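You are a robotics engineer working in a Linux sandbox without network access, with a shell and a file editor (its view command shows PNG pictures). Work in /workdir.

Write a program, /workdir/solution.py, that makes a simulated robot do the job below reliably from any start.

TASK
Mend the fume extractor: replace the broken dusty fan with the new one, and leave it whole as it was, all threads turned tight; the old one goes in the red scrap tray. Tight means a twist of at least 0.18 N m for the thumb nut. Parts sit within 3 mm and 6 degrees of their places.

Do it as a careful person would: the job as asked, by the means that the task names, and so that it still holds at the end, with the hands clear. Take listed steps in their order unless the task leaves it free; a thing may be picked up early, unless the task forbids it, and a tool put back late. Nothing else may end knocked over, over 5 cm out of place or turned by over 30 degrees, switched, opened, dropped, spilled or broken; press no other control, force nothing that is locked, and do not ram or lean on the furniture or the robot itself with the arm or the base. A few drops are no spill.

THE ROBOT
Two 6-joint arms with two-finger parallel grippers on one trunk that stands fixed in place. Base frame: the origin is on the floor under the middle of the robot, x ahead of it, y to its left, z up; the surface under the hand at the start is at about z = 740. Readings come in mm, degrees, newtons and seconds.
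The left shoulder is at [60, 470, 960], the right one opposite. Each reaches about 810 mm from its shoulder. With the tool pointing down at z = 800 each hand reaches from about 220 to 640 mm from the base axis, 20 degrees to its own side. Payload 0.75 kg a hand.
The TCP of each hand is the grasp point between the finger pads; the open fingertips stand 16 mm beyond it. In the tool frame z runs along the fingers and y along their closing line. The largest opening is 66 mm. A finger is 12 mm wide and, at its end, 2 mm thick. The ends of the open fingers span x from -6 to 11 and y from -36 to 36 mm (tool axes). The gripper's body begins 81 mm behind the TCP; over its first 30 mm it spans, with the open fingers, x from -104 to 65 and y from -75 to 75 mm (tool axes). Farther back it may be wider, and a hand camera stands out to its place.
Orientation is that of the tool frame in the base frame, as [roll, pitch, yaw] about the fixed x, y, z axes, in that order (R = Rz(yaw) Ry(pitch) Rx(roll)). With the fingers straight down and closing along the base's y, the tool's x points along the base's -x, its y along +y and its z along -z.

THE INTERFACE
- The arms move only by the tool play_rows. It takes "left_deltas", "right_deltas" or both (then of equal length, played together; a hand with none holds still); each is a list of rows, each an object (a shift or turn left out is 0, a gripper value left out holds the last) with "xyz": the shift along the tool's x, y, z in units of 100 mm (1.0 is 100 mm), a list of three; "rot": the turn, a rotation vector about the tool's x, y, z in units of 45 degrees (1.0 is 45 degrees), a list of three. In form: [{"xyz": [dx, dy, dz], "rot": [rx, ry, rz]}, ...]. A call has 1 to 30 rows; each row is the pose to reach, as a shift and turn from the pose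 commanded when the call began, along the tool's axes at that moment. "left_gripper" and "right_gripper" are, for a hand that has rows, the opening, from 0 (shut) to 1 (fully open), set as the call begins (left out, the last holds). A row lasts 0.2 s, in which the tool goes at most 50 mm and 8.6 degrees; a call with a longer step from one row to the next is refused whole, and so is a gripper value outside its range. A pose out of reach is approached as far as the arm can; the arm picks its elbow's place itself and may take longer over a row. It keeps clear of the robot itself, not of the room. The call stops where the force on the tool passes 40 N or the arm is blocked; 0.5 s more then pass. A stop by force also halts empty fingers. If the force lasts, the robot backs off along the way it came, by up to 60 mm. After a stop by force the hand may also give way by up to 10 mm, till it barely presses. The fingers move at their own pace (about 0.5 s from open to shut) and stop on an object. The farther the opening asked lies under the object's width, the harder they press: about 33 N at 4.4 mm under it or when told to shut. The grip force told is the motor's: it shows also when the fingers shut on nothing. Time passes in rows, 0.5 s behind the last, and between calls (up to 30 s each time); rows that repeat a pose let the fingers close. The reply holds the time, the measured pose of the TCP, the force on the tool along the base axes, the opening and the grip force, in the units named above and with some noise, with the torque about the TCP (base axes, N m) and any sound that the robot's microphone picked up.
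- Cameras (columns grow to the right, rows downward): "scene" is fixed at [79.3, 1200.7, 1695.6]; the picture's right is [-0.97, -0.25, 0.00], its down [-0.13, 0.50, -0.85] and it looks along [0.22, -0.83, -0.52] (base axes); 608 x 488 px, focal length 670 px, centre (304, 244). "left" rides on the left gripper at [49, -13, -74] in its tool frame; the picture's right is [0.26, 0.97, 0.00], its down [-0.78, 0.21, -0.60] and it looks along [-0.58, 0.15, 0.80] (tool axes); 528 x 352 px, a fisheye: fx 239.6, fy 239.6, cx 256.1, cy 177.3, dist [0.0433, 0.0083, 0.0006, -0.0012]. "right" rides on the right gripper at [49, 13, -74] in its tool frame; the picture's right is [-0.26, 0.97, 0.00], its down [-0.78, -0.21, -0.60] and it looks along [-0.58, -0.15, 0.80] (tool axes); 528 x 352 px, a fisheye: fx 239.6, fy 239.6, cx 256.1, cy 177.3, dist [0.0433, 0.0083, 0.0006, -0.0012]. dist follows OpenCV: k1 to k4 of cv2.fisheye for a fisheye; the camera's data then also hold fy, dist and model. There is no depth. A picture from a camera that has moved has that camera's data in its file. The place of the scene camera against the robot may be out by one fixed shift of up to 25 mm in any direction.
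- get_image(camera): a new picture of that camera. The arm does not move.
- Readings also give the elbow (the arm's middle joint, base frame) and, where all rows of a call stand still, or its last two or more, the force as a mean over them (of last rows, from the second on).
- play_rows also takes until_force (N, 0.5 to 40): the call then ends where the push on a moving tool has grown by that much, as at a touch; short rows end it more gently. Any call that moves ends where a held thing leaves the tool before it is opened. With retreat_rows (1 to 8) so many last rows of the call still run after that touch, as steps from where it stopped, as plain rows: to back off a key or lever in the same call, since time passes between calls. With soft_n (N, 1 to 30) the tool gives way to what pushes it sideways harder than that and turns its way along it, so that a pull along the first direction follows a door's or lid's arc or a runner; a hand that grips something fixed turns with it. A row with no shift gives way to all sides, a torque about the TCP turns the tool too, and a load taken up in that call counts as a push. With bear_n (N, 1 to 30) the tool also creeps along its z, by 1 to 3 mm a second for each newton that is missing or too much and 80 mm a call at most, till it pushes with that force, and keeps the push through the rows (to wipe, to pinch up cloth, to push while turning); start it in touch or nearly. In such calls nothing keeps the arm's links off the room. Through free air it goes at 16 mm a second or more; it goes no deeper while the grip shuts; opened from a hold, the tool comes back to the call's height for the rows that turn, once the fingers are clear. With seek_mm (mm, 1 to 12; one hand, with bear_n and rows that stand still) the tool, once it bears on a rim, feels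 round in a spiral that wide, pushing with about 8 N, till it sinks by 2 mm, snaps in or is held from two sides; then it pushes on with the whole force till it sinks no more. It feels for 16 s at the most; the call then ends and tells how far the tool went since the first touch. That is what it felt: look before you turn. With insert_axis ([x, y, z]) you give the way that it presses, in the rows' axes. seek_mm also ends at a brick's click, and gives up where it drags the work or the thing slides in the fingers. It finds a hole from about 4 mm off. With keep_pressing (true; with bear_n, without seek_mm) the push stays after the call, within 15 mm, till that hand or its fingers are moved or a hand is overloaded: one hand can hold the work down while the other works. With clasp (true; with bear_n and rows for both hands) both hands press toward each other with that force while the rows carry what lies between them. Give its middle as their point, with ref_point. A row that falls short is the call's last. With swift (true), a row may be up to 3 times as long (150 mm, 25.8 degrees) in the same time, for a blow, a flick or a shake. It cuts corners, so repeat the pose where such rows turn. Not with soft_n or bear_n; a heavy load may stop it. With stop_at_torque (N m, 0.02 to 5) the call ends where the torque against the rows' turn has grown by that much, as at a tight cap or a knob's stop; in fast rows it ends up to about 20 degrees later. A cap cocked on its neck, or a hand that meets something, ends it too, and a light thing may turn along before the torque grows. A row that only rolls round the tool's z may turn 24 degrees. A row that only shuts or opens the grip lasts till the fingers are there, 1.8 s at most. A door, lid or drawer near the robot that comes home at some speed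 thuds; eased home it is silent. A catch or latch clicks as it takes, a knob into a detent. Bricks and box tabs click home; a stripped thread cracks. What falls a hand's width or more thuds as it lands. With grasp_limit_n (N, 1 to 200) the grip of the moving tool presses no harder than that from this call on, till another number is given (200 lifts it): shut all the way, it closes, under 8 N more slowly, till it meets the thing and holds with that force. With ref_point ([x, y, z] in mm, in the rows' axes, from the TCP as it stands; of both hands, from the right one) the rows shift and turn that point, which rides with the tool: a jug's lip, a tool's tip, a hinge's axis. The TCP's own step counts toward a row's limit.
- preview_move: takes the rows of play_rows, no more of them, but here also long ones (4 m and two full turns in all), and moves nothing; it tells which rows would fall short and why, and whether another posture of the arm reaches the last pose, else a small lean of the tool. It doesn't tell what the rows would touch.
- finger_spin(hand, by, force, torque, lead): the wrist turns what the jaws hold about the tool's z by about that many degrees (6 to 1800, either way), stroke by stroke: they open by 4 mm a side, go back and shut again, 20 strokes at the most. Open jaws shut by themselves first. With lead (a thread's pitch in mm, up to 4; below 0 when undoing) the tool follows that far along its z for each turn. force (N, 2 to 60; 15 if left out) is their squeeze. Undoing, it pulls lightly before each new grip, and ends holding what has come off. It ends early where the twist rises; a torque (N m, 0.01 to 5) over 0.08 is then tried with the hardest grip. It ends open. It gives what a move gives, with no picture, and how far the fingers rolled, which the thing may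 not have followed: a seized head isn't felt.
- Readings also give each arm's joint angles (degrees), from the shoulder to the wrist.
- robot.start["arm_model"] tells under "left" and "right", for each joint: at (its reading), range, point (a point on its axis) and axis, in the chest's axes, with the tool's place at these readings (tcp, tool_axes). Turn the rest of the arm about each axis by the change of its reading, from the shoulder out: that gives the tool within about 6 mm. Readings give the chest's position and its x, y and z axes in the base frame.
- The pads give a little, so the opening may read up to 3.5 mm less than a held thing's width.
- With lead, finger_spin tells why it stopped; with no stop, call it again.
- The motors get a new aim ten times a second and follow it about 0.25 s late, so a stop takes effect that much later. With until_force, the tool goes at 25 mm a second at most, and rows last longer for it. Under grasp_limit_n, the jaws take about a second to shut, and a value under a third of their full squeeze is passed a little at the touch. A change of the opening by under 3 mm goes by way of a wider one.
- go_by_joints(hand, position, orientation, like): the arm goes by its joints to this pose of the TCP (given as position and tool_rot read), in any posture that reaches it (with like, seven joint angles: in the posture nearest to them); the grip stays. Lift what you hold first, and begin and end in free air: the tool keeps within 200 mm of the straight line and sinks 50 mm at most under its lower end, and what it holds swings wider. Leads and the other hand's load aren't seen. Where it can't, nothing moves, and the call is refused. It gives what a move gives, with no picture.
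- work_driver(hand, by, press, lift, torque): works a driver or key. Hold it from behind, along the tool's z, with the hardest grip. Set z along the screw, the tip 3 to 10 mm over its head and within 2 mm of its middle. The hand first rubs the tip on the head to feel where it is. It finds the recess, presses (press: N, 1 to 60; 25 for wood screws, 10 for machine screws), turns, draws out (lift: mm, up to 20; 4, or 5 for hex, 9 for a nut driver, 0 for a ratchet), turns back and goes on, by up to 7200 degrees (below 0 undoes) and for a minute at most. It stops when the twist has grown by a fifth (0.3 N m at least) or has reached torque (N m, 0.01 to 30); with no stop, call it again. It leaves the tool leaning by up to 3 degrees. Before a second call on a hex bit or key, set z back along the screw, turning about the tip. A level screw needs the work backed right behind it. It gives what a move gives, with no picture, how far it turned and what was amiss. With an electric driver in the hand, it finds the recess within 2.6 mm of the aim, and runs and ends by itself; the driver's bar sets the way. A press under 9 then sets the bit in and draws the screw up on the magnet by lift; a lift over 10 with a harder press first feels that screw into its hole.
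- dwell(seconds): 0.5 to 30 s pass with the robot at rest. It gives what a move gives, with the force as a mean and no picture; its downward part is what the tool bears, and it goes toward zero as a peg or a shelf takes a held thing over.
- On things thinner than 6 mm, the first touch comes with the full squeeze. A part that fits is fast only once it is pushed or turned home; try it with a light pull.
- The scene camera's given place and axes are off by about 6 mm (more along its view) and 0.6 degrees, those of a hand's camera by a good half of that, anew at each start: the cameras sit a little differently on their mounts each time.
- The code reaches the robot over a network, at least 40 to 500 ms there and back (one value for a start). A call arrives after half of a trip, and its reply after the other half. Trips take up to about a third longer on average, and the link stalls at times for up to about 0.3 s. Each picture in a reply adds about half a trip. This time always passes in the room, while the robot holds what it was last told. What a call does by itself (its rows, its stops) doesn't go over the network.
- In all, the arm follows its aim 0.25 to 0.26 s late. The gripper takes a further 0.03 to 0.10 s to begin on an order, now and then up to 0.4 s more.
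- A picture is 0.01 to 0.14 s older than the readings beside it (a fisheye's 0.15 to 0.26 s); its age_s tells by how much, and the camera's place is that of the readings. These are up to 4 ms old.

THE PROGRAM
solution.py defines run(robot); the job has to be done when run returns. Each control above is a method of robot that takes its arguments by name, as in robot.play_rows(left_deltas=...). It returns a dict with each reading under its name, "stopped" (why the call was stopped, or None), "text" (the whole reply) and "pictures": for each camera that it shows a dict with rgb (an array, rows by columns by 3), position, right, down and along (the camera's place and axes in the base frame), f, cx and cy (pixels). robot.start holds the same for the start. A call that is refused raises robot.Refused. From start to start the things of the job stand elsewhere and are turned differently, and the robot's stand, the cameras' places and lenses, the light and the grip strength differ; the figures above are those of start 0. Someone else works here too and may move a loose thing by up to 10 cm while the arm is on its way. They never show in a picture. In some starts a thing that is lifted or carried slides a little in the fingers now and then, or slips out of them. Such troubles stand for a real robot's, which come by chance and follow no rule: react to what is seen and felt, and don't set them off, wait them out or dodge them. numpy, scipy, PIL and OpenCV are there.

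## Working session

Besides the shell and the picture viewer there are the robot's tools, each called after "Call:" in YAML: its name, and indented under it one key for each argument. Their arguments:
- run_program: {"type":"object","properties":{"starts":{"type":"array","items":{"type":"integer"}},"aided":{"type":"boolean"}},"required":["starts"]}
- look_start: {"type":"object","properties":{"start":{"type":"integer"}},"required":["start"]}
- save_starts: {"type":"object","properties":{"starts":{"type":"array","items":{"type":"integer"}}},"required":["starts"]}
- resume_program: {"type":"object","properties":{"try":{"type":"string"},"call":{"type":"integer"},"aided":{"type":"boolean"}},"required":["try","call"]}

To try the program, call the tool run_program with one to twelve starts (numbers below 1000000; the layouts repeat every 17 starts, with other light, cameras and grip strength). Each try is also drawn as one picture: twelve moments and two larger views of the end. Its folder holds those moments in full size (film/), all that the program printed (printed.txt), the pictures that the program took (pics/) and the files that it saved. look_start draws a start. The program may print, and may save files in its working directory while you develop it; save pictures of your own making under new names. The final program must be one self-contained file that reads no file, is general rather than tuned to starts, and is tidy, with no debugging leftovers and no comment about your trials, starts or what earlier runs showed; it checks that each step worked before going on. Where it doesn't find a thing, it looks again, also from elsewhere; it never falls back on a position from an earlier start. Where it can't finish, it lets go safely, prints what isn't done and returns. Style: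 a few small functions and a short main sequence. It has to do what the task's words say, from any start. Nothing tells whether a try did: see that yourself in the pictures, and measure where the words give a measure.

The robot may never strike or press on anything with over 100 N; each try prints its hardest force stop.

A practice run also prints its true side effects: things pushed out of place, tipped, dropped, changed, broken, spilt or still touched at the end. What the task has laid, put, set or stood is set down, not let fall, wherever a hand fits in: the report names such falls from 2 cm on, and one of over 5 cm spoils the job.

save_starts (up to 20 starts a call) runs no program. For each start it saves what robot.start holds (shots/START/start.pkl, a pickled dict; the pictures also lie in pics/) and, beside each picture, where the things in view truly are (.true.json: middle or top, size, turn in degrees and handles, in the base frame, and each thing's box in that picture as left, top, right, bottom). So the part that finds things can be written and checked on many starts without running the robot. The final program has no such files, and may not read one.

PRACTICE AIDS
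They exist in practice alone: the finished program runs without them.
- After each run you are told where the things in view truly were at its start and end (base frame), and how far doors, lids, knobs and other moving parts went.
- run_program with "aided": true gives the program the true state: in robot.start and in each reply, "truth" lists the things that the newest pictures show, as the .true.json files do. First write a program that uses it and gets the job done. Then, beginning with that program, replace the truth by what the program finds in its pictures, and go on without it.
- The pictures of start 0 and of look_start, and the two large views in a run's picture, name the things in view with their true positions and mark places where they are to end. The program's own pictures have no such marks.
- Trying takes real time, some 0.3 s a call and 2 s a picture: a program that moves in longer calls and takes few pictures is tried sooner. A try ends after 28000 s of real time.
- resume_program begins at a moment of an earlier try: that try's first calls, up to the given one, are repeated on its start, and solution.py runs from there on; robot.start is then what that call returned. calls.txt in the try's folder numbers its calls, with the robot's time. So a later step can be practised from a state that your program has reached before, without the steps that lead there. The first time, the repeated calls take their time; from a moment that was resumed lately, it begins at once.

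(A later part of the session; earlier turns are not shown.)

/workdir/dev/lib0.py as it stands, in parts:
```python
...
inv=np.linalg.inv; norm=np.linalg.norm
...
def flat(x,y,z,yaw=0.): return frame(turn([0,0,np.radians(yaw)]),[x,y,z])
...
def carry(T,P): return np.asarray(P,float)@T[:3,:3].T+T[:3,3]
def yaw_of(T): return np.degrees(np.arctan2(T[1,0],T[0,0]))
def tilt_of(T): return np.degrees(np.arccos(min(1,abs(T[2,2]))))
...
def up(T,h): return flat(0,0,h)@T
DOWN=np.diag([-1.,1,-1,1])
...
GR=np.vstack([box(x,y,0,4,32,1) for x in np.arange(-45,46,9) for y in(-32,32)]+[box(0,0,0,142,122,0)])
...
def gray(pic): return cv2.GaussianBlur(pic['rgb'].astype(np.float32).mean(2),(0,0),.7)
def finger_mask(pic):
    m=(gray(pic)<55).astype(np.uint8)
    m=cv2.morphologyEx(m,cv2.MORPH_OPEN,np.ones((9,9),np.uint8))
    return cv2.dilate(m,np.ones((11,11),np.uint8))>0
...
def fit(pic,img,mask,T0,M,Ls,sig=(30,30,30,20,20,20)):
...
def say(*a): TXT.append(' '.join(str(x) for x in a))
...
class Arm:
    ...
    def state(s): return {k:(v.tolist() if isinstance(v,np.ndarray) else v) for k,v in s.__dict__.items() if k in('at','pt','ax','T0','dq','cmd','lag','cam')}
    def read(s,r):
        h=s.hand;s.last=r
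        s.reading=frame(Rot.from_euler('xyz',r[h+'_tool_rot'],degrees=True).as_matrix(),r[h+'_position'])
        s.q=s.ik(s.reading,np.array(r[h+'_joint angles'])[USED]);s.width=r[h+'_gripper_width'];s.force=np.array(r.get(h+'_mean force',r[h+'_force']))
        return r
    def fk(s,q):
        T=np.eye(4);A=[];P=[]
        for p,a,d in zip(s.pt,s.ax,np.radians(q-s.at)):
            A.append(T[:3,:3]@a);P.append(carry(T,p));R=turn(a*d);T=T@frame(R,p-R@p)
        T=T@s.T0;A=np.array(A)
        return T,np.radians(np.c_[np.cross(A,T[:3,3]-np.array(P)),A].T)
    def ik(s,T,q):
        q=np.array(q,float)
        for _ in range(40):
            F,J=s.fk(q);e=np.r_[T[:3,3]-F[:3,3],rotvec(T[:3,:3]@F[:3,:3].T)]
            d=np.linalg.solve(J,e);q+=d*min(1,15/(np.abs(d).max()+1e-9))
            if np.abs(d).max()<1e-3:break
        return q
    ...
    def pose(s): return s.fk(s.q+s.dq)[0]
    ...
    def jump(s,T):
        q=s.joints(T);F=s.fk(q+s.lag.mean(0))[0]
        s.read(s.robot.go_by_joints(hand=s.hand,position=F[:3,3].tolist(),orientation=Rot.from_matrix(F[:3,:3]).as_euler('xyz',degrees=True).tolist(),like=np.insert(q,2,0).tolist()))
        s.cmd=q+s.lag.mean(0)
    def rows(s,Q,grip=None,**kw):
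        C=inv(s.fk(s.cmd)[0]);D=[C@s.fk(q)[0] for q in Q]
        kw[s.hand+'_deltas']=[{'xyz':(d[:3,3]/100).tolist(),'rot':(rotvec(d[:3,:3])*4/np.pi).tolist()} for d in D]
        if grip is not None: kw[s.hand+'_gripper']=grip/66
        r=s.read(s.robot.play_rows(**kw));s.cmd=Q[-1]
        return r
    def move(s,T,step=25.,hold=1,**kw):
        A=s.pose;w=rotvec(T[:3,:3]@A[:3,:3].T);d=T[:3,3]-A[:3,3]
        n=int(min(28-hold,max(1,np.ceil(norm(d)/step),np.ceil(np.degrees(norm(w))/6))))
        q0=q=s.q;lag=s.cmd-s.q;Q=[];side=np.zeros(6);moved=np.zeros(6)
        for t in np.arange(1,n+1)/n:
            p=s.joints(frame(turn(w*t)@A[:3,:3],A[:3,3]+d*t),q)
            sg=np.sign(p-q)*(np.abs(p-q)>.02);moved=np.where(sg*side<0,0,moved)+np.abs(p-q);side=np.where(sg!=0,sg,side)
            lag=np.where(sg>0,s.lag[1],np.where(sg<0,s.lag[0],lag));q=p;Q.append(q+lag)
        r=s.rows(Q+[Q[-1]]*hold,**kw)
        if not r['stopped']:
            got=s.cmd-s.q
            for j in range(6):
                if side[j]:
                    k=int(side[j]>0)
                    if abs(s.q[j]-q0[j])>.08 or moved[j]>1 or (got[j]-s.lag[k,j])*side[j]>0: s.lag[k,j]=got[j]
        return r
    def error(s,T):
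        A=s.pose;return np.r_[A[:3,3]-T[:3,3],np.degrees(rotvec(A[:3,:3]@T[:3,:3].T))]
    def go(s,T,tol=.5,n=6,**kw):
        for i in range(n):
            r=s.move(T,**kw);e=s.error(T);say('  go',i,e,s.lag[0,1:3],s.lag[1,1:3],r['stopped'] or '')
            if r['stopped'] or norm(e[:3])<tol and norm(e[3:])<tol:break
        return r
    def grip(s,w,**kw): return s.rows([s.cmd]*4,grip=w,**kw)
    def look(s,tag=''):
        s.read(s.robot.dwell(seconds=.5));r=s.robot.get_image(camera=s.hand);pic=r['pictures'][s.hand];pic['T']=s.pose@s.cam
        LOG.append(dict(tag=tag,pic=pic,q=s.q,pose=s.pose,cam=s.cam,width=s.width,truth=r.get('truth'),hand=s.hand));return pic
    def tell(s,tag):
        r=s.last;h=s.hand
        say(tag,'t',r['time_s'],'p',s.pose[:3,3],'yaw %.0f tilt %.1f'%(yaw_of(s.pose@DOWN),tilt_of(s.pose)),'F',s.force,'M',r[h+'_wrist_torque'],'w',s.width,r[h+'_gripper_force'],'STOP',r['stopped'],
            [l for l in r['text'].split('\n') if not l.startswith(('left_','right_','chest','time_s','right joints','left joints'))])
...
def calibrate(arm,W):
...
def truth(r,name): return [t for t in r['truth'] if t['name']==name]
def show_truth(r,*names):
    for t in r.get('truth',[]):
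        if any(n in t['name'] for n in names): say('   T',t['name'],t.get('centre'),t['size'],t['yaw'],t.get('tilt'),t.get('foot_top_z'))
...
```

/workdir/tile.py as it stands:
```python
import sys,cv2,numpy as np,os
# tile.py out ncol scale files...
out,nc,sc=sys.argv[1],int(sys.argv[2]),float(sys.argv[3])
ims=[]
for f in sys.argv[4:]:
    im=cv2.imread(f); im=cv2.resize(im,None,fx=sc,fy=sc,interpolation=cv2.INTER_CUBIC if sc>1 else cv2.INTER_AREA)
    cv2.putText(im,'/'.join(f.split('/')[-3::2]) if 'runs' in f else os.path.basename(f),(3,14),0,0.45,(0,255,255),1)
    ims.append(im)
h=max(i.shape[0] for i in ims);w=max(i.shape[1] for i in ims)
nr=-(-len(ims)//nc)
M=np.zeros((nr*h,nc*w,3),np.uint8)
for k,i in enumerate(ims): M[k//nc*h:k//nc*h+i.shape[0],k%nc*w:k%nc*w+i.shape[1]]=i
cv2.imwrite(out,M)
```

```bash
cd /workdir; d=$(ls -d runs/* | tail -1); echo $d; cut -c1-420 $d/log.txt; tr '\n' ';' < $d/calls.txt; ls $d/pics/*.png
```

```text
runs/004_start0
right mount [-0.01  1.25  0.75] 0.8809523809523809
cal 0.8373493975903614 [  -1.7    -0.21    0.41    4.28   -0.43   -0.04  450.48 -164.19  820.24  -83.89] 0.11217608814520712
cal 0.6848958333333334 [  -1.68   -0.21   -0.02    4.21    0.22   -2.15  449.95 -164.52  822.54  -81.71] 0.9639630478354324
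cal 0.7810650887573964 [  -1.7    -0.44    0.14    4.27    0.32   -2.17  449.17 -165.05  823.57  -81.75] 1.749081820236498
cal 0.7915690866510539 [  -1.69   -0.29    0.12    4.25    0.27   -2.21  449.24 -165.02  822.39  -81.71] 3.8543722034265913
  go 0 [ 0.35  0.46 -0.54 -0.14 -0.08  0.05] [-2.54 -0.7 ] [-0.3   0.23] 
  go 1 [ 0.04 -0.03 -0.64 -0.15 -0.07 -0.06] [-2.61 -0.7 ] [-0.3   0.21] 
  go 2 [0.49 0.44 1.06 0.19 0.16 0.07] [-2.66 -0.38] [-0.3   0.21] 
  go 3 [ 0.46  1.28  1.89  0.07 -0.16 -0.04] [-2.59 -0.38] [-0.3   0.49] 
  go 4 [-1.25 -0.28 -0.7  -0.05  0.13 -0.16] [-2.59 -0.38] [-0.23  0.22] 
  go 5 [-0.63 -1.34 -1.75 -0.01  0.39 -0.05] [-2.59 -0.53] [-0.36  0.22] 
  go 0 [ 0.69  0.03  1.45 -0.14  0.18  0.08] [-2.59 -0.53] [-0.46  0.71] 
  go 1 [ 0.15 -0.34 -1.24  0.03 -0.07  0.02] [-2.66 -0.53] [-0.46  0.55] 
  go 2 [ 0.23  0.55 -0.27 -0.05 -0.12  0.04] [-2.72 -0.47] [-0.46  0.55] 
  go 3 [-1.37 -0.86 -0.31  0.07  0.21  0.14] [-2.56 -0.47] [-0.46  0.2 ] 
  go 4 [ 0.08 -0.9   0.83 -0.16  0.03  0.16] [-2.56 -0.44] [-0.38  0.2 ] 
  go 5 [ 0.74  0.02  0.14  0.08 -0.28  0.02] [-2.56 -0.44] [-0.31  0.11] 
at nut t 28.8 p [ 458.92 -226.35  841.52] yaw 40 tilt 0.3 F [1.2 2.1 2.3] M [-0.09, 0.16, -0.04] w 44.0 0.0 STOP None []
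{'at': [20.52, -1.07, 86.74, -0.04, 94.8, 20.38], 'pt': [[60.1, -470.0, 911.8], [60.1, -470.0, 959.9], [110.6, -451.1, 1261.0], [297.40000000000003, -381.2, 1276.1], [390.8, -346.3, 1283.6], [390.0, -346.6, 1178.9]], 'ax': [[0.0, 0.0, 1.0], [-0.35048776643801494, 0.9365673096885729, 0.0], [-0.35048776643801494, 0.9365673096885729, 0.0], [0.9338837412255966, 0.3494939153638998, 0.07559868383837146], [-0.35039998598400
gripped t 31.5 p [ 458.51 -226.37  841.  ] yaw 40 tilt 0.3 F [1.08 0.19 4.55] M [0.1, 0.2, -0.03] w 24.7 32.8 STOP None []
spin t 118.5 p [ 460.14 -224.13  845.85] yaw 39 tilt 0.5 F [-1.45 -0.93 -0.01] M [-0.01, -0.12, 0.03] w 65.6 0.2 STOP None ['fingers rolled: -720.0', 'strokes: 6']
   T extractor housing [447.0, -169.0, 789.0] [142.0, 122.0, 98.0] -83.0 0 [740.0, 838.0]
   T thumb nut [439.0, -107.0, 829.0] [26.0, 25.0, 15.0] -83.0 0 [822.0, 837.0]
   T thumb nut [454.0, -230.0, 831.0] [26.0, 25.0, 15.0] -76.0 0 [824.0, 839.0]
spin t 196.8 p [ 451.74 -229.45  855.39] yaw -173 tilt 0.5 F [ 2.05  1.44 -0.02] M [-0.04, 0.08, -0.01] w 65.9 0.1 STOP None ['fingers rolled: -690.0', 'strokes: 5']
   T extractor housing [447.0, -169.0, 789.0] [142.0, 122.0, 98.0] -83.0 0 [740.0, 838.0]
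   T thumb nut [439.0, -107.0, 829.0] [26.0, 25.0, 15.0] -83.0 0 [822.0, 837.0]
   T thumb nut [455.0, -230.0, 833.0] [26.0, 25.0, 15.0] -101.0 0 [826.0, 841.0]
spin t 274.9 p [ 450.92 -230.9   850.56] yaw -175 tilt 1.4 F [0.79 0.63 0.52] M [-0.08, 0.12, 0.03] w 57.9 0.0 STOP None ['fingers rolled: -541.0', 'strokes: 6']
   T extractor housing [444.0, -171.0, 789.0] [142.0, 122.0, 98.0] -85.0 0 [740.0, 838.0]
   T thumb nut [439.0, -109.0, 829.0] [26.0, 25.0, 15.0] -85.0 0 [822.0, 837.0]
   T thumb nut [450.0, -233.0, 835.0] [26.0, 25.0, 15.0] 77.0 0 [827.0, 842.0]
spin t 343.6 p [ 449.24 -231.42  850.82] yaw -176 tilt 1.7 F [2.74 1.8  0.58] M [-0.1, 0.11, 0.0] w 57.9 0.1 STOP None ['fingers rolled: -720.0', 'strokes: 5']
   T extractor housing [444.0, -171.0, 789.0] [142.0, 122.0, 98.0] -86.0 0 [740.0, 838.0]
   T thumb nut [439.0, -110.0, 829.0] [26.0, 25.0, 15.0] -86.0 0 [822.0, 837.0]
   T thumb nut [448.0, -234.0, 835.0] [26.0, 25.0, 15.0] 76.0 0 [828.0, 843.0]
1 1.9 s go_by_joints;2 3.6 s go_by_joints;3 4.6 s dwell;4 4.7 s get_image;5 6.1 s go_by_joints;6 7.2 s dwell;7 7.2 s get_image;8 9.0 s go_by_joints;9 10.0 s dwell;10 10.1 s get_image;11 11.6 s go_by_joints;12 12.7 s dwell;13 12.7 s get_image;14 14.7 s play_rows;15 16.4 s play_rows;16 17.4 s play_rows;17 18.4 s play_rows;18 19.3 s play_rows;19 20.3 s play_rows;20 21.3 s play_rows;21 22.3 s dwell;22 22.4 s get_image;23 24.0 s play_rows;24 25.0 s play_rows;25 25.9 s play_rows;26 26.9 s play_rows;27 27.9 s play_rows;28 28.8 s play_rows;29 29.9 s dwell;30 29.9 s get_image;31 31.5 s play_rows;32 32.6 s dwell;33 32.6 s get_image;34 118.5 s finger_spin;35 119.6 s dwell;36 119.7 s get_image;37 196.8 s finger_spin;38 197.8 s dwell;39 197.9 s get_image;40 274.9 s finger_spin;41 276.0 s dwell;42 276.1 s get_image;43 343.6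 s finger_spin;44 344.7 s dwell;45 344.7 s get_image;runs/004_start0/pics/000_left.png
runs/004_start0/pics/000_right.png
runs/004_start0/pics/000_scene.png
runs/004_start0/pics/004_right.png
runs/004_start0/pics/008_right.png
runs/004_start0/pics/011_right.png
runs/004_start0/pics/015_right.png
runs/004_start0/pics/025_right.png
runs/004_start0/pics/035_right.png
runs/004_start0/pics/038_right.png
runs/004_start0/pics/042_right.png
runs/004_start0/pics/046_right.png
runs/004_start0/pics/050_right.png
runs/004_start0/pics/054_right.png
```

```bash
cd /workdir; python3 tile.py pics/a.png 3 1.2 runs/004_start0/pics/0{35,38,42,46,50,54}_right.png
```

```text
(no output)
```

View /workdir/pics/a.png

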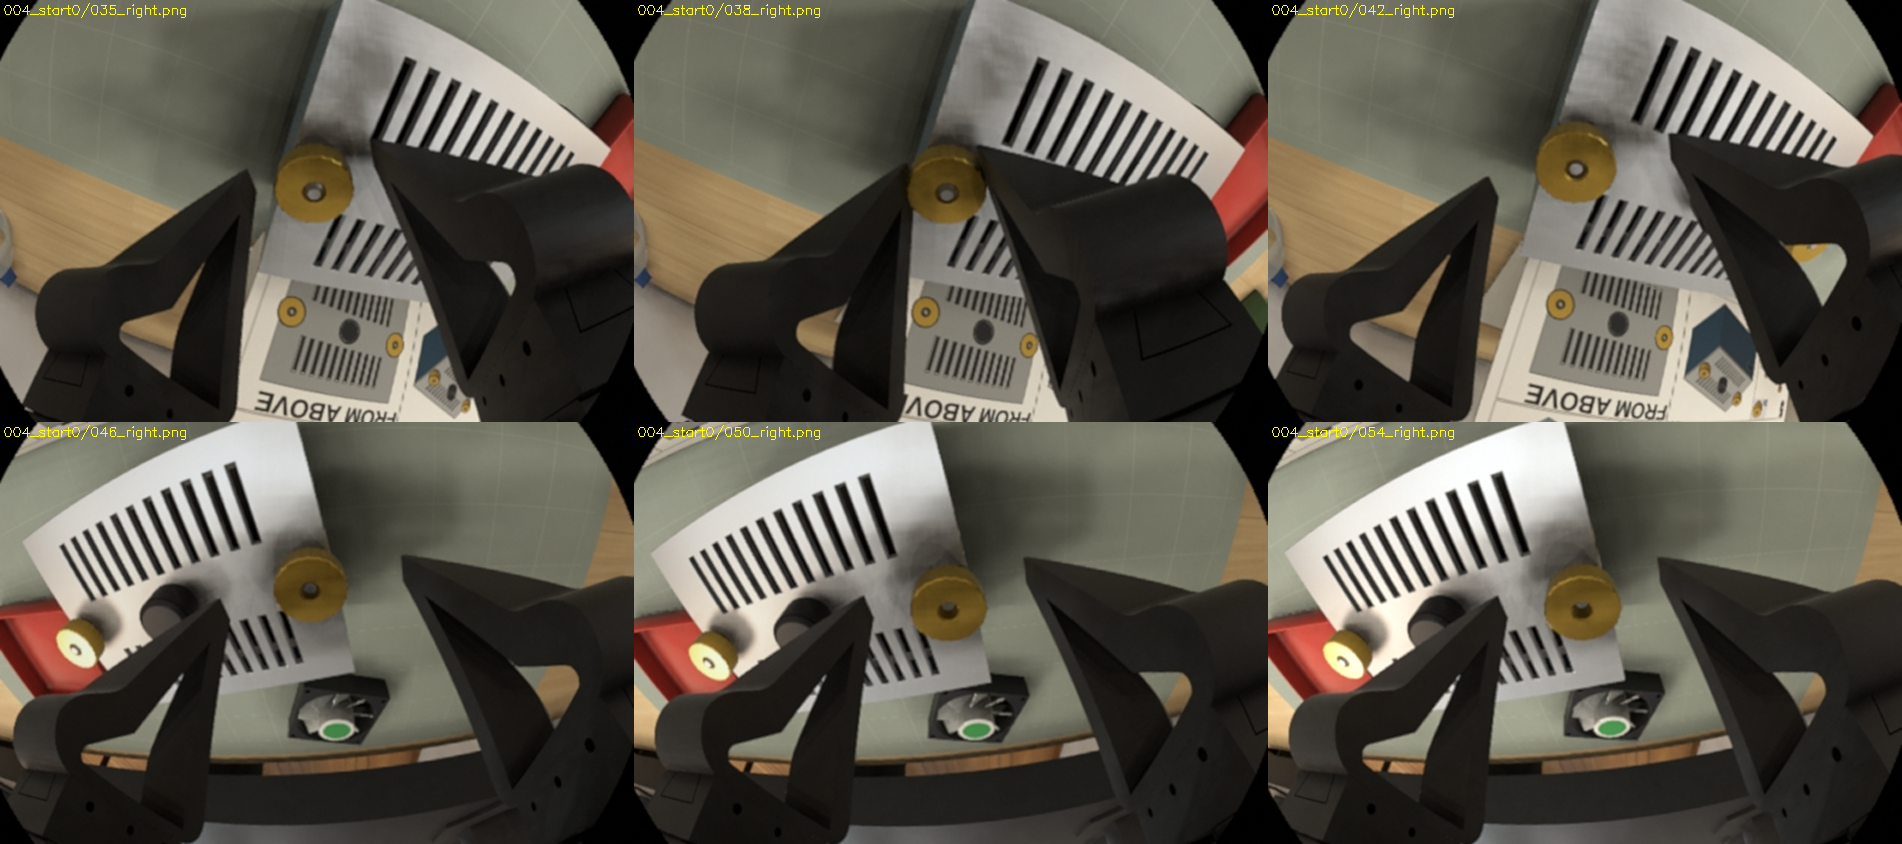

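```bash
cd /workdir/dev; cat > main2.py <<'E'
def main(robot):
    a=Arm(robot,'right')
    robot.go_by_joints(hand='left',position=[300,420,1050],orientation=[180,0,180])
    a.jump(flat(440,-200,880,30)@DOWN)
    for j,st,n in((1,.25,14),(2,.15,12),(4,.1,10),(0,.08,8),(3,.1,8)):
        for sg in(1,-1,1):
            o=[];q0=a.q.copy()
            for i in range(n):
                c=a.cmd.copy();c[j]+=sg*st;a.rows([c,c]);o.append((a.cmd-a.q)[j])
            q1=a.q.copy();a.read(robot.dwell(seconds=3))
            say(j,sg,np.array(o),'moved',q1-q0,'creep',(a.q-q1)[j].round(2))
    for k in range(3):
      for sg in(1,-1):
        for step in(25,4):
            T=up(a.pose,sg*25);a.move(T,step=step);e=a.error(T);l=a.cmd-a.q;a.read(robot.dwell(seconds=.5));say(sg,step,e,l,a.error(T)[:3],a.force)
E
cat lib0.py main2.py > ../solution.py
```

```text
(no output)
```

Call:
run_program:
  starts: [1]
  aided: true

```text
start 1: the program ran to its end; ended at 277 s after 197 calls; force stops 0; side effects: none; picture: runs/005_start1/film.png
truly, at the start (base frame, mm): extractor housing middle [323.0, -176.0, 789.0], turned -64.0 degrees; new fan middle [471.0, -381.0, 758.0], turned 13.0 degrees; carbon filter middle [323.0, -176.0, 805.0], turned -64.0 degrees; extractor grille middle [323.0, -176.0, 828.0], turned -64.0 degrees; thumb nut middle [296.0, -120.0, 829.0], turned -64.0 degrees; thumb nut middle [350.0, -232.0, 829.0], turned -64.0 degrees; scrap top [408.0, 173.0, 744.0], turned -68.0 degrees; red scrap tray middle [408.0, 173.0, 755.0], turned -68.0 degrees; leaflet middle [643.0, -118.0, 873.0], turned -90.0 degrees; green plug middle [384.0, 396.0, 746.0], turned -90.0 degrees
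truly, at the end (base frame, mm): extractor housing middle [323.0, -176.0, 789.0], turned -64.0 degrees; new fan middle [471.0, -381.0, 758.0], turned 13.0 degrees; carbon filter middle [323.0, -176.0, 805.0], turned -64.0 degrees; extractor grille middle [323.0, -176.0, 828.0], turned -64.0 degrees; thumb nut middle [296.0, -120.0, 829.0], turned -64.0 degrees; thumb nut middle [350.0, -232.0, 829.0], turned -64.0 degrees; scrap top [408.0, 173.0, 744.0], turned -68.0 degrees; leaflet middle [643.0, -118.0, 873.0], turned -90.0 degrees; green plug middle [384.0, 396.0, 746.0], turned -90.0 degrees; yellow plug middle [384.0, 510.0, 746.0], turned -90.0 degrees; red scrap tray middle [408.0, 173.0, 755.0], turned -68.0 degrees
```

```bash
cd /workdir; d=$(ls -d runs/* | tail -1); echo $d; cut -c1-420 $d/log.txt
```

```text
runs/005_start1
right mount [-6.05  1.05  8.3 ] 0.8809523809523809
1 1 [-0.26 -0.31 -0.12 -0.2  -0.05 -0.34 -0.11 -0.06 -0.06 -0.32 -0.1  -0.17 -0.06 -0.22] moved [ 0.23  3.55 -0.11 -0.17 -0.81 -0.41] creep 0.12
1 -1 [-0.53 -0.82 -1.07 -1.31 -1.59 -1.85 -2.01 -2.24 -2.39 -2.45 -2.45 -2.63 -2.55 -2.36] moved [-0.03 -1.47  0.04 -0.04 -0.07 -0.01] creep -0.17
1 1 [-1.9  -1.61 -1.34 -1.07 -0.85 -0.61 -0.35 -0.1   0.12  0.28  0.01  0.15  0.28 -0.03] moved [ 0.01  1.34  0.38  0.27 -0.14 -0.2 ] creep 0.06
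2 1 [-0.62 -0.57 -0.55 -0.39 -0.65 -0.65 -0.47 -0.48 -0.66 -0.53 -0.4  -0.69] moved [ 0.01  0.11  1.72 -0.06 -0.22 -0.07] creep -0.01
2 -1 [-0.87 -1.   -0.79 -0.64 -0.75 -0.84 -1.07 -0.76 -0.93 -1.04 -0.96 -1.08] moved [ 0.    0.12 -1.4  -0.11  0.09  0.15] creep -0.01
2 1 [-0.92 -0.69 -0.62 -0.93 -0.8  -0.67 -0.54 -0.44 -0.52 -0.56 -0.4  -0.27] moved [-0.    0.08  1.   -0.08  0.33 -0.08] creep 0.09
4 1 [ 0.07  0.21  0.25  0.08  0.25  0.26  0.4  -0.01  0.07  0.15] moved [-0.01  0.06  0.18  0.    0.76  0.08] creep 0.04
4 -1 [ 0.01 -0.1  -0.2  -0.32  0.   -0.03 -0.12 -0.23 -0.34 -0.12] moved [-0.01  0.06  0.01 -0.08 -0.77 -0.07] creep 0.07
4 1 [0.06 0.21 0.21 0.34 0.5  0.53 0.59 0.01 0.06 0.12] moved [0.01 0.   0.1  0.11 0.7  0.26] creep -0.11
0 1 [0.   0.07 0.13 0.23 0.21 0.28 0.23 0.29] moved [ 0.28  0.03 -0.08  0.2   0.14 -0.29] creep 0.03
0 -1 [ 0.17  0.09  0.   -0.07 -0.1  -0.16 -0.14 -0.17] moved [-0.21  0.07 -0.12 -0.01  0.15 -0.2 ] creep -0.04
0 1 [-0.05  0.04  0.11  0.18  0.24  0.18  0.25  0.2 ] moved [0.31 0.01 0.09 0.03 0.01 0.19] creep 0.04
3 1 [ 0.02  0.12 -0.01  0.09  0.18  0.28  0.38  0.15] moved [ 0.15  0.01 -0.04  0.35 -0.    0.12] creep 0.0
3 -1 [ 0.05 -0.05 -0.25 -0.35 -0.23 -0.33 -0.43 -0.28] moved [-0.03 -0.02  0.11 -0.37 -0.16 -0.19] creep -0.01
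3 1 [-0.17 -0.07 -0.11 -0.11 -0.01  0.09  0.06  0.16] moved [ 0.03  0.   -0.06  0.37  0.13  0.19] creep 0.0
1 25 [-1.1  -0.8  -0.8  -0.25  0.43 -0.  ] [-0.01 -2.54 -0.66  0.11 -0.14  0.19] [-0.8 -0.7  0.1] [ 0.23  0.11 -2.4 ]
1 4 [ 0.5  0.7  0.8  0.  -0.   0. ] [-0.04 -2.64 -0.34  0.13 -0.37  0.25] [0.5 1.  1.7] [ 0.72  0.39 -2.56]
-1 25 [-0.8  -0.7   1.2   0.05 -0.09 -0.1 ] [-0.05  0.05 -0.23  0.1  -0.16 -0.24] [-1.  -0.8  0.8] [0.52 0.31 1.69]
-1 4 [-0.4 -0.3 -0.1 -0.  -0.  -0. ] [-0.05  0.12 -0.39  0.09 -0.08 -0.23] [-0.5 -0.2 -0.9] [ 0.4  -0.07  1.65]
1 25 [-0.2   0.4   0.4   0.51 -0.28 -0.13] [-0.01 -2.28 -0.83 -0.18  0.29  0.23] [-0.1  0.8  1. ] [ 0.64  0.59 -2.81]
1 4 [-0.4  -0.4  -0.9  -0.1   0.17  0.1 ] [-0.03 -2.37 -0.87 -0.18  0.23  0.31] [-0.3 -0.4  0. ] [ 0.63  0.36 -2.76]
-1 25 [-0.1  -0.2  -0.9  -0.05  0.09  0.3 ] [-0.03  0.02 -0.41 -0.15 -0.06  0.06] [-0.2 -0.3 -1.8] [0.71 0.28 1.78]
-1 4 [ 0.5   0.5   0.8   0.1  -0.17  0.  ] [-0.04  0.1  -0.36 -0.14  0.01  0.04] [0.3 0.3 0.5] [0.51 0.46 1.98]
1 25 [ 0.2  -0.2   0.6  -0.04 -0.14  0.11] [-0.05 -2.28 -0.91  0.02  0.25  0.27] [ 0.5 -0.2  0.9] [ 0.73  0.94 -2.44]
1 4 [-0.1   0.1   0.4  -0.1   0.17  0.  ] [-0.04 -2.38 -0.67  0.02 -0.08  0.28] [-0.1  0.1  1.2] [ 0.54  0.17 -2.56]
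-1 25 [-0.4  -0.1   0.9  -0.05  0.09 -0.2 ] [-0.05  0.17 -0.31 -0.01 -0.22 -0.14] [-0.5 -0.3  0.5] [0.42 0.5  1.48]
-1 4 [ 0.1  0.2 -1.1  0.   0.   0. ] [-0.05  0.04 -0.31 -0.01 -0.08 -0.13] [-0.1 -0.  -1.5] [0.46 0.38 1.69]
```

```bash
cd /workdir/dev; python3 - <<'E'
s=open('lib0.py').read()
s=s.replace("    def grip(s,w,**kw)","""    def roll(s,deg,rate=23.,**kw):
        n=int(np.ceil(abs(deg)/rate));A=[deg*(i+1)/n for i in range(n)];c=s.cmd.copy()
        kw[s.hand+'_deltas']=[{'rot':[0,0,a/45]} for a in A]
        r=s.read(s.robot.play_rows(**kw));sg=np.sign(s.ax[5]@s.T0[:3,2]);s.cmd[5]+=sg*deg
        return r
    def grip(s,w,**kw)""")
s=s.replace("""                    if abs(s.q[j]-q0[j])>.08 or moved[j]>1 or (got[j]-s.lag[k,j])*side[j]>0: s.lag[k,j]=got[j]""","""                    if abs(s.q[j]-q0[j])>.15 or moved[j]>1 or (got[j]-s.lag[k,j])*side[j]>0: s.lag[k,j]+=.6*(got[j]-s.lag[k,j])""")
s=s.replace("say('  go',i,e,s.lag[0,1:3],s.lag[1,1:3],r['stopped'] or '')\n","\n").replace("norm(e[:3])<tol and norm(e[3:])<tol:break\n","norm(e[:2])<tol and abs(e[2])<1.5*tol and norm(e[3:])<tol:break\n        say('  go',i,e,r['stopped'] or '')\n").replace("tol=.5,n=6","tol=.7,n=6")
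s+='''
def track(arm,W,M=GR,tag='track',sig=(3,3,2,.5,.5,3)):
    pic=arm.look(tag);T,q=fit(pic,gray(pic),finger_mask(pic),inv(pic['T'])@W,M,(6,4,3,2),sig)
    W2=pic['T']@T;say('  track',tag,q.round(2) if q else 0,W2[:3,3],'%.1f %.1f'%(yaw_of(W2),tilt_of(W2)));return W2
'''
open('lib0.py','w').write(s)
E
cat > main1.py <<'E'
def main(robot):
    H=truth(robot.start,'extractor housing')[0];W=flat(*H['centre'][:2],821,H['yaw'])
    robot.go_by_joints(hand='left',position=[300,420,1050],orientation=[180,0,180])
    a=Arm(robot,'right');W=calibrate(a,W)
    a.grip(40)
    N=lambda h:flat(*carry(W,[62,0,h]),yaw_of(a.pose@DOWN))@DOWN
    a.go(N(50));W=track(a,W)
    h=19
    for i in range(22):
        a.roll(160-a.q[5]*np.sign(a.ax[5]@a.T0[:3,2]))
        if i%2==0:W=track(a,W);show_truth(a.last,'nut')
        a.go(N(h),step=8)
        a.grip(0);a.tell('grip')
        if i==0:
            for k in range(10):
                a.roll(-1);say((a.cmd-a.q)[5],a.last['right_wrist_torque'])
            a.roll(-310)
        else: a.roll(-320)
        a.tell('rolled');h+=320/360
        a.grip(40)
    say(a.state(),W.tolist())
E
cat lib0.py main1.py > ../solution.py
```

```text
(no output)
```

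Call:
run_program:
  starts: [0]
  aided: true

```text
start 0: the program ran to its end; ended at 329 s after 213 calls; force stops 0; side effects: none; picture: runs/006_start0/film.png
truly, at the start (base frame, mm): extractor housing middle [449.0, -167.0, 789.0], turned -81.0 degrees; new fan middle [275.0, -235.0, 758.0], turned 161.0 degrees; carbon filter middle [449.0, -167.0, 805.0], turned -81.0 degrees; extractor grille middle [449.0, -167.0, 828.0], turned -81.0 degrees; thumb nut middle [439.0, -105.0, 829.0], turned -81.0 degrees; thumb nut middle [458.0, -228.0, 829.0], turned -81.0 degrees; scrap top [375.0, 46.0, 744.0], turned -95.0 degrees; red scrap tray middle [375.0, 46.0, 755.0], turned -95.0 degrees; leaflet middle [657.0, -20.0, 873.0], turned -97.0 degrees; green plug middle [384.0, 396.0, 746.0], turned -90.0 degrees
truly, at the end (base frame, mm): extractor housing middle [447.0, -168.0, 789.0], turned -83.0 degrees; new fan middle [275.0, -235.0, 758.0], turned 161.0 degrees; carbon filter middle [447.0, -168.0, 805.0], turned -83.0 degrees; extractor grille middle [447.0, -168.0, 828.0], turned -83.0 degrees; thumb nut middle [439.0, -106.0, 829.0], turned -83.0 degrees; thumb nut middle [455.0, -229.0, 835.0], turned 164.0 degrees; scrap top [375.0, 46.0, 744.0], turned -95.0 degrees; leaflet middle [657.0, -20.0, 873.0], turned -97.0 degrees; red scrap tray middle [375.0, 46.0, 755.0], turned -95.0 degrees; green plug middle [384.0, 396.0, 746.0], turned -90.0 degrees; yellow plug middle [384.0, 510.0, 746.0], turned -90.0 degrees; safety goggles middle [730.0, -567.0, 777.0], turned -105.0 degrees
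```

```bash
cd /workdir; d=$(ls -d runs/* | tail -1); echo $d; grep -v "^grip\|^{\|829.0\] .*\[822" $d/log.txt | cut -c1-130 | sed 's/STOP None \[\]//'
```

```text
runs/006_start0
right mount [-0.01  1.25  0.75] 0.8809523809523809
cal 0.8293172690763052 [  -1.64   -0.2     0.4     4.14   -0.42   -0.05  450.52 -164.42  820.2   -83.8 ] 0.10559411709386117
cal 0.6901041666666666 [  -1.64   -0.25   -0.01    4.11    0.23   -1.86  449.95 -164.71  822.84  -81.93] 0.7820004932774881
cal 0.7781065088757396 [  -1.67   -0.13   -0.23    4.2     0.35   -2.1   450.31 -164.14  822.9   -81.77] 1.6627865273073617
cal 0.8333333333333334 [  -1.67    0.06   -0.22    4.19    0.24   -2.16  450.43 -164.08  821.23  -81.71] 4.704805050848094
  go 1 [ 0.43 -0.   -0.77 -0.21  0.16  0.13] 
  track track 0.84 [ 450.98 -164.22  821.58] -81.6 0.3
  track track 0.83 [ 450.36 -164.02  821.8 ] -81.8 0.4
  go 2 [ 0.04  0.65 -0.28 -0.15  0.03  0.14] 
-0.40138791898507975 [-0.14, 0.03, 0.02]
-0.12814531205123103 [-0.2, 0.01, -0.02]
-0.1264767840562797 [-0.16, 0.08, -0.08]
-0.6384454838914735 [0.03, 0.02, -0.1]
-1.0776261041488056 [0.06, 0.05, -0.11]
-0.8822945987504625 [0.06, 0.15, -0.11]
-0.922882765164843 [0.05, 0.12, -0.13]
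-0.848788822653205 [0.07, 0.01, -0.07]
-0.49583938450209075 [-0.18, 0.08, -0.05]
-0.9115414962755324 [0.14, 0.08, -0.12]
rolled t 37.8 p [ 460.52 -225.56  840.37] yaw -167 tilt 0.2 F [-3.6 -1.1  0.6] M [-0.25, -0.07, -0.02] w 23.7 33.0 
  go 1 [-0.12 -0.01 -0.82  0.06  0.1   0.28] 
rolled t 49.5 p [ 459.13 -226.14  840.7 ] yaw -166 tilt 0.2 F [-0.4 -0.8  5.8] M [0.12, -0.21, -0.03] w 23.9 33.2 
  track track 0.83 [ 450.5  -164.17  822.03] -81.7 0.3
   T thumb nut [458.0, -228.0, 831.0] [26.0, 25.0, 15.0] -168.0 0 [824.0, 839.0]
  go 3 [-0.44  0.19 -0.27 -0.08 -0.01 -0.19] 
rolled t 64.7 p [ 460.83 -225.7   843.86] yaw -167 tilt 0.3 F [ 2.6  0.4 -0.6] M [0.03, 0.19, 0.0] w 23.9 33.0 
  go 2 [ 0.25 -0.46  0.15 -0.08  0.12  0.03] 
rolled t 77.7 p [ 460.79 -225.76  845.45] yaw -167 tilt 0.2 F [-0.4 -2.1 -0.6] M [0.2, -0.03, -0.02] w 24.4 33.7 
  track track 0.83 [ 451.6  -164.35  821.7 ] -81.2 0.3
   T thumb nut [460.0, -228.0, 833.0] [26.0, 25.0, 15.0] 114.0 0 [826.0, 841.0]
  go 5 [-0.69 -0.75 -0.44 -0.09  0.26 -0.17] 
rolled t 94.5 p [ 459.2  -226.82  845.14] yaw -167 tilt 0.4 F [1.6 1.9 0.7] M [-0.06, -0.23, 0.02] w 24.9 33.1 
  go 0 [-0.65 -0.16  0.1   0.17  0.05  0.06] 
rolled t 105.4 p [ 461.36 -226.13  845.05] yaw -166 tilt 0.2 F [-5.1 -4.1  4.5] M [-0.13, 0.1, 0.0] w 24.9 33.0 
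  track track 0.83 [ 451.12 -164.87  821.83] -81.6 0.3
   T thumb nut [459.0, -229.0, 835.0] [26.0, 25.0, 15.0] 34.0 0 [827.0, 842.0]
  go 5 [ 0.35  0.52 -1.15 -0.13  0.05 -0.08] 
rolled t 122.4 p [ 461.38 -226.41  845.37] yaw -167 tilt 0.1 F [-3.  -1.4  1.2] M [-0.12, 0.07, 0.0] w 24.9 33.1 
  go 4 [ 0.05  0.36  0.98  0.04 -0.08  0.22] 
rolled t 137.1 p [ 460.28 -226.9   847.97] yaw -167 tilt 0.2 F [4.5 2.2 0.2] M [0.01, 0.06, 0.0] w 25.0 32.4 
  track track 0.86 [ 451.14 -164.83  821.65] -81.6 0.4
   T thumb nut [459.0, -229.0, 835.0] [26.0, 25.0, 15.0] -46.0 0 [828.0, 843.0]
  go 0 [-0.19  0.05  0.42  0.02 -0.05  0.01] 
rolled t 149.1 p [ 460.56 -225.79  847.27] yaw -167 tilt 0.0 F [-2.4 -2.  -0.1] M [-0.01, 0.02, 0.03] w 23.9 33.0 
  go 0 [ 0.39 -0.02 -0.66 -0.06  0.14 -0.19] 
rolled t 160.0 p [ 459.86 -227.14  848.3 ] yaw -167 tilt 0.1 F [-0.5  1.8  0.3] M [0.07, -0.12, 0.04] w 23.7 33.4 
  track track 0.84 [ 451.12 -164.84  821.66] -81.6 0.4
   T thumb nut [459.0, -229.0, 835.0] [26.0, 25.0, 15.0] -128.0 0 [828.0, 843.0]
  go 5 [ 1.2   0.47  0.72  0.12 -0.13  0.09] 
rolled t 176.8 p [ 461.98 -226.33  849.92] yaw -167 tilt 0.2 F [-3.5 -1.1  1.2] M [-0.12, 0.14, 0.01] w 23.8 33.6 
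  go 2 [-0.03  0.12  0.93  0.04 -0.06 -0.11] 
rolled t 189.6 p [ 460.47 -226.95  851.2 ] yaw -167 tilt 0.3 F [ 4.8  4.1 -0.2] M [-0.07, 0.07, -0.02] w 24.0 33.4 
  track track 0.85 [ 451.22 -164.98  821.47] -81.6 0.4
   T thumb nut [459.0, -229.0, 835.0] [26.0, 25.0, 15.0] 154.0 0 [828.0, 843.0]
  go 2 [ 0.23  0.59 -0.03 -0.04  0.03  0.02] 
rolled t 203.5 p [ 460.81 -226.96  850.83] yaw -167 tilt 0.5 F [6.  4.3 0. ] M [-0.06, 0.04, 0.0] w 24.0 33.2 
  go 1 [ 0.61 -0.03 -0.74 -0.09 -0.09  0.02] 
rolled t 215.3 p [ 461.45 -226.31  850.81] yaw -166 tilt 0.2 F [-0.8 -0.5  0.7] M [-0.05, 0.07, -0.01] w 24.6 33.0 
  track track 0.81 [ 451.24 -165.05  822.01] -81.6 0.3
   T thumb nut [459.0, -229.0, 835.0] [26.0, 25.0, 15.0] 74.0 0 [828.0, 843.0]
  go 1 [-0.28 -0.01 -0.67  0.18  0.09  0.08] 
rolled t 228.3 p [ 460.92 -226.56  852.52] yaw -167 tilt 0.3 F [-2.  -2.3  2.2] M [-0.05, 0.07, -0.01] w 25.0 33.0 
  go 1 [ 0.39 -0.35  0.4   0.15 -0.26 -0.12] 
rolled t 240.1 p [ 461.44 -226.46  854.33] yaw -167 tilt 0.2 F [-7.5 -4.7  3.5] M [-0.02, -0.12, 0.04] w 25.0 33.3 
  track track 0.82 [ 451.16 -164.92  821.83] -81.5 0.4
   T thumb nut [460.0, -229.0, 835.0] [26.0, 25.0, 15.0] -9.0 0 [828.0, 843.0]
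  go 5 [-0.32  0.46 -0.46  0.18 -0.01  0.09] 
rolled t 257.1 p [ 459.7  -226.69  855.58] yaw -167 tilt 0.3 F [ 7.9  4.7 -0.1] M [-0.11, 0.07, 0.04] w 24.7 33.0 
  go 5 [-0.99 -0.7   0.01 -0.08  0.05 -0.18] 
rolled t 272.8 p [ 459.26 -226.66  854.66] yaw -166 tilt 0.1 F [-1.5 -2.1 10.3] M [0.11, -0.11, -0.04] w 24.0 32.7 
  track track 0.82 [ 450.86 -165.    821.81] -81.7 0.4
   T thumb nut [459.0, -229.0, 835.0] [26.0, 25.0, 15.0] -92.0 0 [828.0, 843.0]
  go 5 [ 0.35  0.23  0.86 -0.07 -0.06 -0.17] 
rolled t 289.6 p [ 459.28 -226.43  857.8 ] yaw -167 tilt 0.1 F [ 4.3  1.1 -0.3] M [0.01, -0.1, 0.05] w 23.7 32.7 
  go 4 [ 0.34 -0.07 -0.64 -0.14 -0.01 -0.28] 
rolled t 304.3 p [ 460.07 -227.16  856.97] yaw -166 tilt 0.1 F [ 3.7  3.4 -0.3] M [-0.01, -0.09, 0.01] w 23.5 32.3 
  track track 0.84 [ 451.06 -165.21  821.9 ] -81.7 0.4
   T thumb nut [459.0, -229.0, 835.0] [26.0, 25.0, 15.0] -167.0 0 [828.0, 843.0]
  go 0 [ 0.3   0.31  0.31 -0.15  0.14 -0.06] 
rolled t 316.3 p [ 460.51 -226.51  858.36] yaw -167 tilt 0.3 F [-1.2 -1.   1. ] M [-0.06, 0.08, 0.0] w 23.6 33.0 
  go 0 [ 0.1  -0.58 -0.37 -0.08  0.08 -0.12] 
rolled t 327.2 p [ 460.05 -228.    861.19] yaw -167 tilt 0.2 F [ 2.2  1.2 -1. ] M [0.0, 0.06, 0.01] w 0.0 26.0 
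```

```bash
cd /workdir/dev; cat > main1.py <<'E'
def main(robot):
    H=truth(robot.start,'extractor housing')[0];W=flat(*H['centre'][:2],821,H['yaw'])
    robot.go_by_joints(hand='left',position=[300,420,1050],orientation=[180,0,180])
    a=Arm(robot,'right');W=calibrate(a,W)
    at=lambda p,yaw=0:flat(*p,yaw)@DOWN
    a.grip(40)
    a.go(at(carry(W,[0,0,50])));W=track(a,W)
    a.go(at(carry(W,[0,0,20])),step=8);a.grip(0);a.tell('knob');P=a.pose
    c0=a.cmd.copy()
    for i in range(1,9):
        a.rows([a.ik(up(a.fk(c0)[0],6*i),c0)]*3);a.tell('lift')
    a.look('lifted');show_truth(a.last,'housing','grille')
    a.rows([a.ik(up(a.fk(c0)[0],6*i),c0) for i in range(8,-1,-1)]+[c0]);a.tell('down');a.grip(40)
    a.go(up(P,40));W=track(a,W)
    for sx,spot in((62,(400,-310)),(-62,(440,-310))):
        N=lambda h:flat(*carry(W,[sx,0,h]),yaw_of(a.pose@DOWN))@DOWN
        a.roll(38-a.q[5]);a.go(N(55),tol=2);W=track(a,W)
        h=19.5
        for i in range(8):
            a.roll(160-a.q[5]*np.sign(a.ax[5]@a.T0[:3,2]))
            if i%3==0:W=track(a,W)
            a.go(N(h),step=8,n=3)
            a.grip(0);a.roll(-320 if i<7 else -120);h=min(h+320/360,25.5)
            if i<7:a.grip(40)
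        P=a.pose;a.move(up(P,25),step=4);a.tell('nut off');a.look('nut held');show_truth(a.last,'nut','housing')
        a.go(at([*spot,870]),tol=3);a.look('nut held');a.go(at([*spot,763]),tol=2);a.move(at([*spot,755]),step=3);a.tell('nut set');a.grip(40);a.tell('open')
        a.go(at([*spot,800]),tol=3);a.look('nut on mat');show_truth(a.last,'nut');a.go(at([*spot,890]),tol=3)
    gy=yaw_of(W)+90
    a.go(at(carry(W,[0,0,55]),gy));W=track(a,W)
    a.go(at(carry(W,[0,0,20]),gy),step=8);a.grip(0);a.tell('knob');a.look('knob');P=a.pose
    a.move(up(P,35),step=4);a.tell('grille off');a.look('grille held');show_truth(a.last,'grille','housing')
    a.go(at([480,-430,880],gy),tol=3);a.go(at([480,-430,768],gy),tol=2);a.move(at([480,-430,759],gy),step=3);a.tell('set');a.grip(66)
    a.go(at([480,-430,810],gy),tol=3);a.look('grille on mat');show_truth(a.last,'grille');a.go(at([480,-430,890],gy),tol=3)
    for x,y,z,yaw in((0,0,80,0),(0,30,50,0),(0,0,50,0),(0,0,50,90),(20,0,50,-90),(0,-50,60,0)):
        a.go(at(carry(W,[x,y,z]),gy+yaw),tol=2);a.look('filter')
    show_truth(a.last,'filter','fan','housing')
    say(a.state(),W.tolist())
E
cat lib0.py main1.py > ../solution.py
```

```text
(no output)
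```

Call:
run_program:
  starts: [0]
  aided: true

```text
start 0: the program crashed; ended at 330 s after 228 calls; force stops 0; side effects: none; picture: runs/007_start0/film.png
truly, at the start (base frame, mm): extractor housing middle [449.0, -167.0, 789.0], turned -81.0 degrees; new fan middle [275.0, -235.0, 758.0], turned 161.0 degrees; carbon filter middle [449.0, -167.0, 805.0], turned -81.0 degrees; extractor grille middle [449.0, -167.0, 828.0], turned -81.0 degrees; thumb nut middle [439.0, -105.0, 829.0], turned -81.0 degrees; thumb nut middle [458.0, -228.0, 829.0], turned -81.0 degrees; scrap top [375.0, 46.0, 744.0], turned -95.0 degrees; red scrap tray middle [375.0, 46.0, 755.0], turned -95.0 degrees; leaflet middle [657.0, -20.0, 873.0], turned -97.0 degrees; green plug middle [384.0, 396.0, 746.0], turned -90.0 degrees
truly, at the end (base frame, mm): extractor housing middle [450.0, -168.0, 789.0], turned -80.0 degrees; new fan middle [275.0, -235.0, 758.0], turned 161.0 degrees; carbon filter middle [449.0, -168.0, 805.0], turned -80.0 degrees; extractor grille middle [480.0, -431.0, 750.0], turned -80.0 degrees; thumb nut middle [441.0, -311.0, 747.0], turned 110.0 degrees; thumb nut middle [402.0, -311.0, 747.0], turned 118.0 degrees; scrap top [375.0, 46.0, 744.0], turned -95.0 degrees; leaflet middle [657.0, -20.0, 873.0], turned -97.0 degrees; red scrap tray middle [375.0, 46.0, 755.0], turned -95.0 degrees; green plug middle [384.0, 396.0, 746.0], turned -90.0 degrees; yellow plug middle [384.0, 510.0, 746.0], turned -90.0 degrees
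Traceback (most recent call last):
  File "solution.py", line 198, in run
    try: main(robot)
         ~~~~^^^^^^^
  File "solution.py", line 238, in main
    a.go(at(carry(W,[x,y,z]),gy+yaw),tol=2);a.look('filter')
    ~~~~^^^^^^^^^^^^^^^^^^^^^^^^^^^^^^^^^^^
  File "solution.py", line 160, in go
    r=s.move(T,**kw);e=s.error(T);
  File "solution.py", line 148, in move
    r=s.rows(Q+[Q[-1]]*hold,**kw)
  File "solution.py", line 138, in rows
    r=s.read(s.robot.play_rows(**kw));s.cmd=Q[-1]
             ~~~~~~~~~~~~~~~~~^^^^^^
Refused: row 1 steps farther than a row can; nothing moved
```

```bash
cd /workdir; d=$(ls -d runs/* | tail -1); echo $d; grep -v "^grip\|^{\|829.0\] .*\[822\|  go \|^cal\|track" $d/log.txt | cut -c1-130 | sed 's/STOP None \[\]//'; python3 tile.py pics/a.png 3 1.2 $(ls $d/pics/*right.png | tail -9)
```

```text
runs/007_start0
right mount [-0.01  1.25  0.75] 0.8809523809523809
knob t 26.0 p [ 450.71 -164.53  841.88] yaw -0 tilt 0.1 F [-1.29 -0.18 -1.89] M [-0.08, -0.11, 0.02] w 23.4 33.3 
lift t 27.1 p [ 449.34 -165.34  842.09] yaw 0 tilt 0.4 F [-1.24 -0.5  -7.86] M [0.1, -0.15, 0.01] w 23.4 32.7 
lift t 28.3 p [ 447.94 -166.71  843.09] yaw 0 tilt 1.2 F [-2.97 -2.42 -9.08] M [0.05, -0.17, 0.02] w 23.4 32.7 
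lift t 29.5 p [ 447.79 -166.73  846.3 ] yaw 0 tilt 1.6 F [ -2.49  -1.9  -15.34] M [0.06, -0.16, 0.02] w 23.4 33.0 
lift t 30.6 p [ 447.52 -167.46  848.09] yaw 0 tilt 2.0 F [ -1.05  -1.03 -15.83] M [0.03, -0.17, 0.01] w 23.4 33.4 
lift t 31.8 p [ 446.75 -167.78  850.78] yaw 0 tilt 2.4 F [ -1.04  -0.55 -16.51] M [0.09, -0.18, 0.03] w 23.4 33.2 
lift t 33.0 p [ 446.41 -168.01  852.69] yaw 0 tilt 2.7 F [  0.06  -0.28 -16.96] M [0.06, -0.21, 0.02] w 23.4 32.6 
lift t 34.1 p [ 447.07 -167.64  857.61] yaw 0 tilt 3.0 F [  0.64   0.3  -17.19] M [0.07, -0.18, 0.04] w 23.4 33.0 
lift t 35.3 p [ 447.33 -167.5   860.69] yaw 0 tilt 3.2 F [  1.4    1.06 -17.98] M [0.09, -0.21, 0.06] w 23.4 32.8 
   T extractor housing [444.0, -171.0, 809.0] [142.0, 122.0, 98.0] -81.0 3 [756.0, 862.0]
   T extractor grille [445.0, -170.0, 848.0] [142.0, 122.0, 21.0] -81.0 3 [834.0, 863.0]
down t 39.0 p [ 451.72 -164.23  845.19] yaw 0 tilt 0.4 F [  2.4   2.7 -12. ] M [-0.1, 0.1, 0.0] w 23.4 33.3 
nut off t 149.1 p [ 463.11 -227.5   870.71] yaw -6 tilt 0.6 F [ 1.   0.1 -4.1] M [0.01, -0.2, 0.02] w 24.3 32.8 
   T extractor housing [452.0, -169.0, 789.0] [142.0, 122.0, 98.0] -80.0 0 [740.0, 838.0]
   T thumb nut [464.0, -229.0, 861.0] [26.0, 25.0, 15.0] 112.0 1 [853.0, 869.0]
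nut set t 156.3 p [ 400.89 -308.89  757.79] yaw 0 tilt 0.2 F [-6.9 -3.8 10.1] M [-0.07, 0.17, -0.03] w 24.2 33.3 
open t 157.9 p [ 401.22 -308.46  755.49] yaw -0 tilt 0.2 F [-6.19 -2.43  6.16] M [0.04, 0.15, 0.01] w 40.3 0.2 
   T thumb nut [402.0, -311.0, 747.0] [26.0, 25.0, 15.0] 118.0 0 [740.0, 755.0]
nut off t 269.8 p [ 438.96 -104.89  872.29] yaw 7 tilt 0.3 F [-0.6  0.3 -3.3] M [0.08, -0.12, 0.03] w 23.7 33.3 
   T extractor housing [450.0, -168.0, 789.0] [142.0, 122.0, 98.0] -80.0 0 [740.0, 838.0]
   T thumb nut [438.0, -107.0, 862.0] [26.0, 25.0, 15.0] 117.0 1 [854.0, 870.0]
   T thumb nut [402.0, -311.0, 747.0] [26.0, 25.0, 15.0] 118.0 0 [740.0, 755.0]
nut set t 278.0 p [ 441.02 -309.17  757.95] yaw 0 tilt 0.3 F [-2.4 -2.4  9.9] M [0.06, -0.09, -0.05] w 23.7 32.7 
open t 279.6 p [ 440.12 -309.55  755.55] yaw 0 tilt 0.1 F [ 0.31 -0.58  5.69] M [0.08, 0.05, -0.01] w 39.6 0.1 
   T thumb nut [441.0, -311.0, 747.0] [26.0, 25.0, 15.0] 110.0 0 [740.0, 755.0]
   T thumb nut [402.0, -311.0, 747.0] [26.0, 25.0, 15.0] 118.0 0 [740.0, 755.0]
knob t 291.9 p [ 452.1  -166.03  841.37] yaw 9 tilt 0.1 F [-0.74 -0.37 -0.18] M [0.03, -0.09, 0.01] w 22.9 33.2 
grille off t 295.6 p [ 451.7  -166.52  871.37] yaw 9 tilt 0.5 F [ 0.5 -0.5 -4.4] M [0.07, -0.09, 0.04] w 22.9 33.0 
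   T extractor housing [450.0, -168.0, 789.0] [142.0, 122.0, 98.0] -80.0 0 [740.0, 838.0]
   T extractor grille [450.0, -169.0, 860.0] [142.0, 122.0, 21.0] -80.0 0 [849.0, 871.0]
set t 302.9 p [ 481.23 -430.39  762.71] yaw 9 tilt 0.2 F [-0.9 -1.8 17.2] M [0.04, 0.26, -0.05] w 22.9 33.2 
   T extractor grille [480.0, -431.0, 750.0] [142.0, 122.0, 21.0] -80.0 0 [740.0, 761.0]
```

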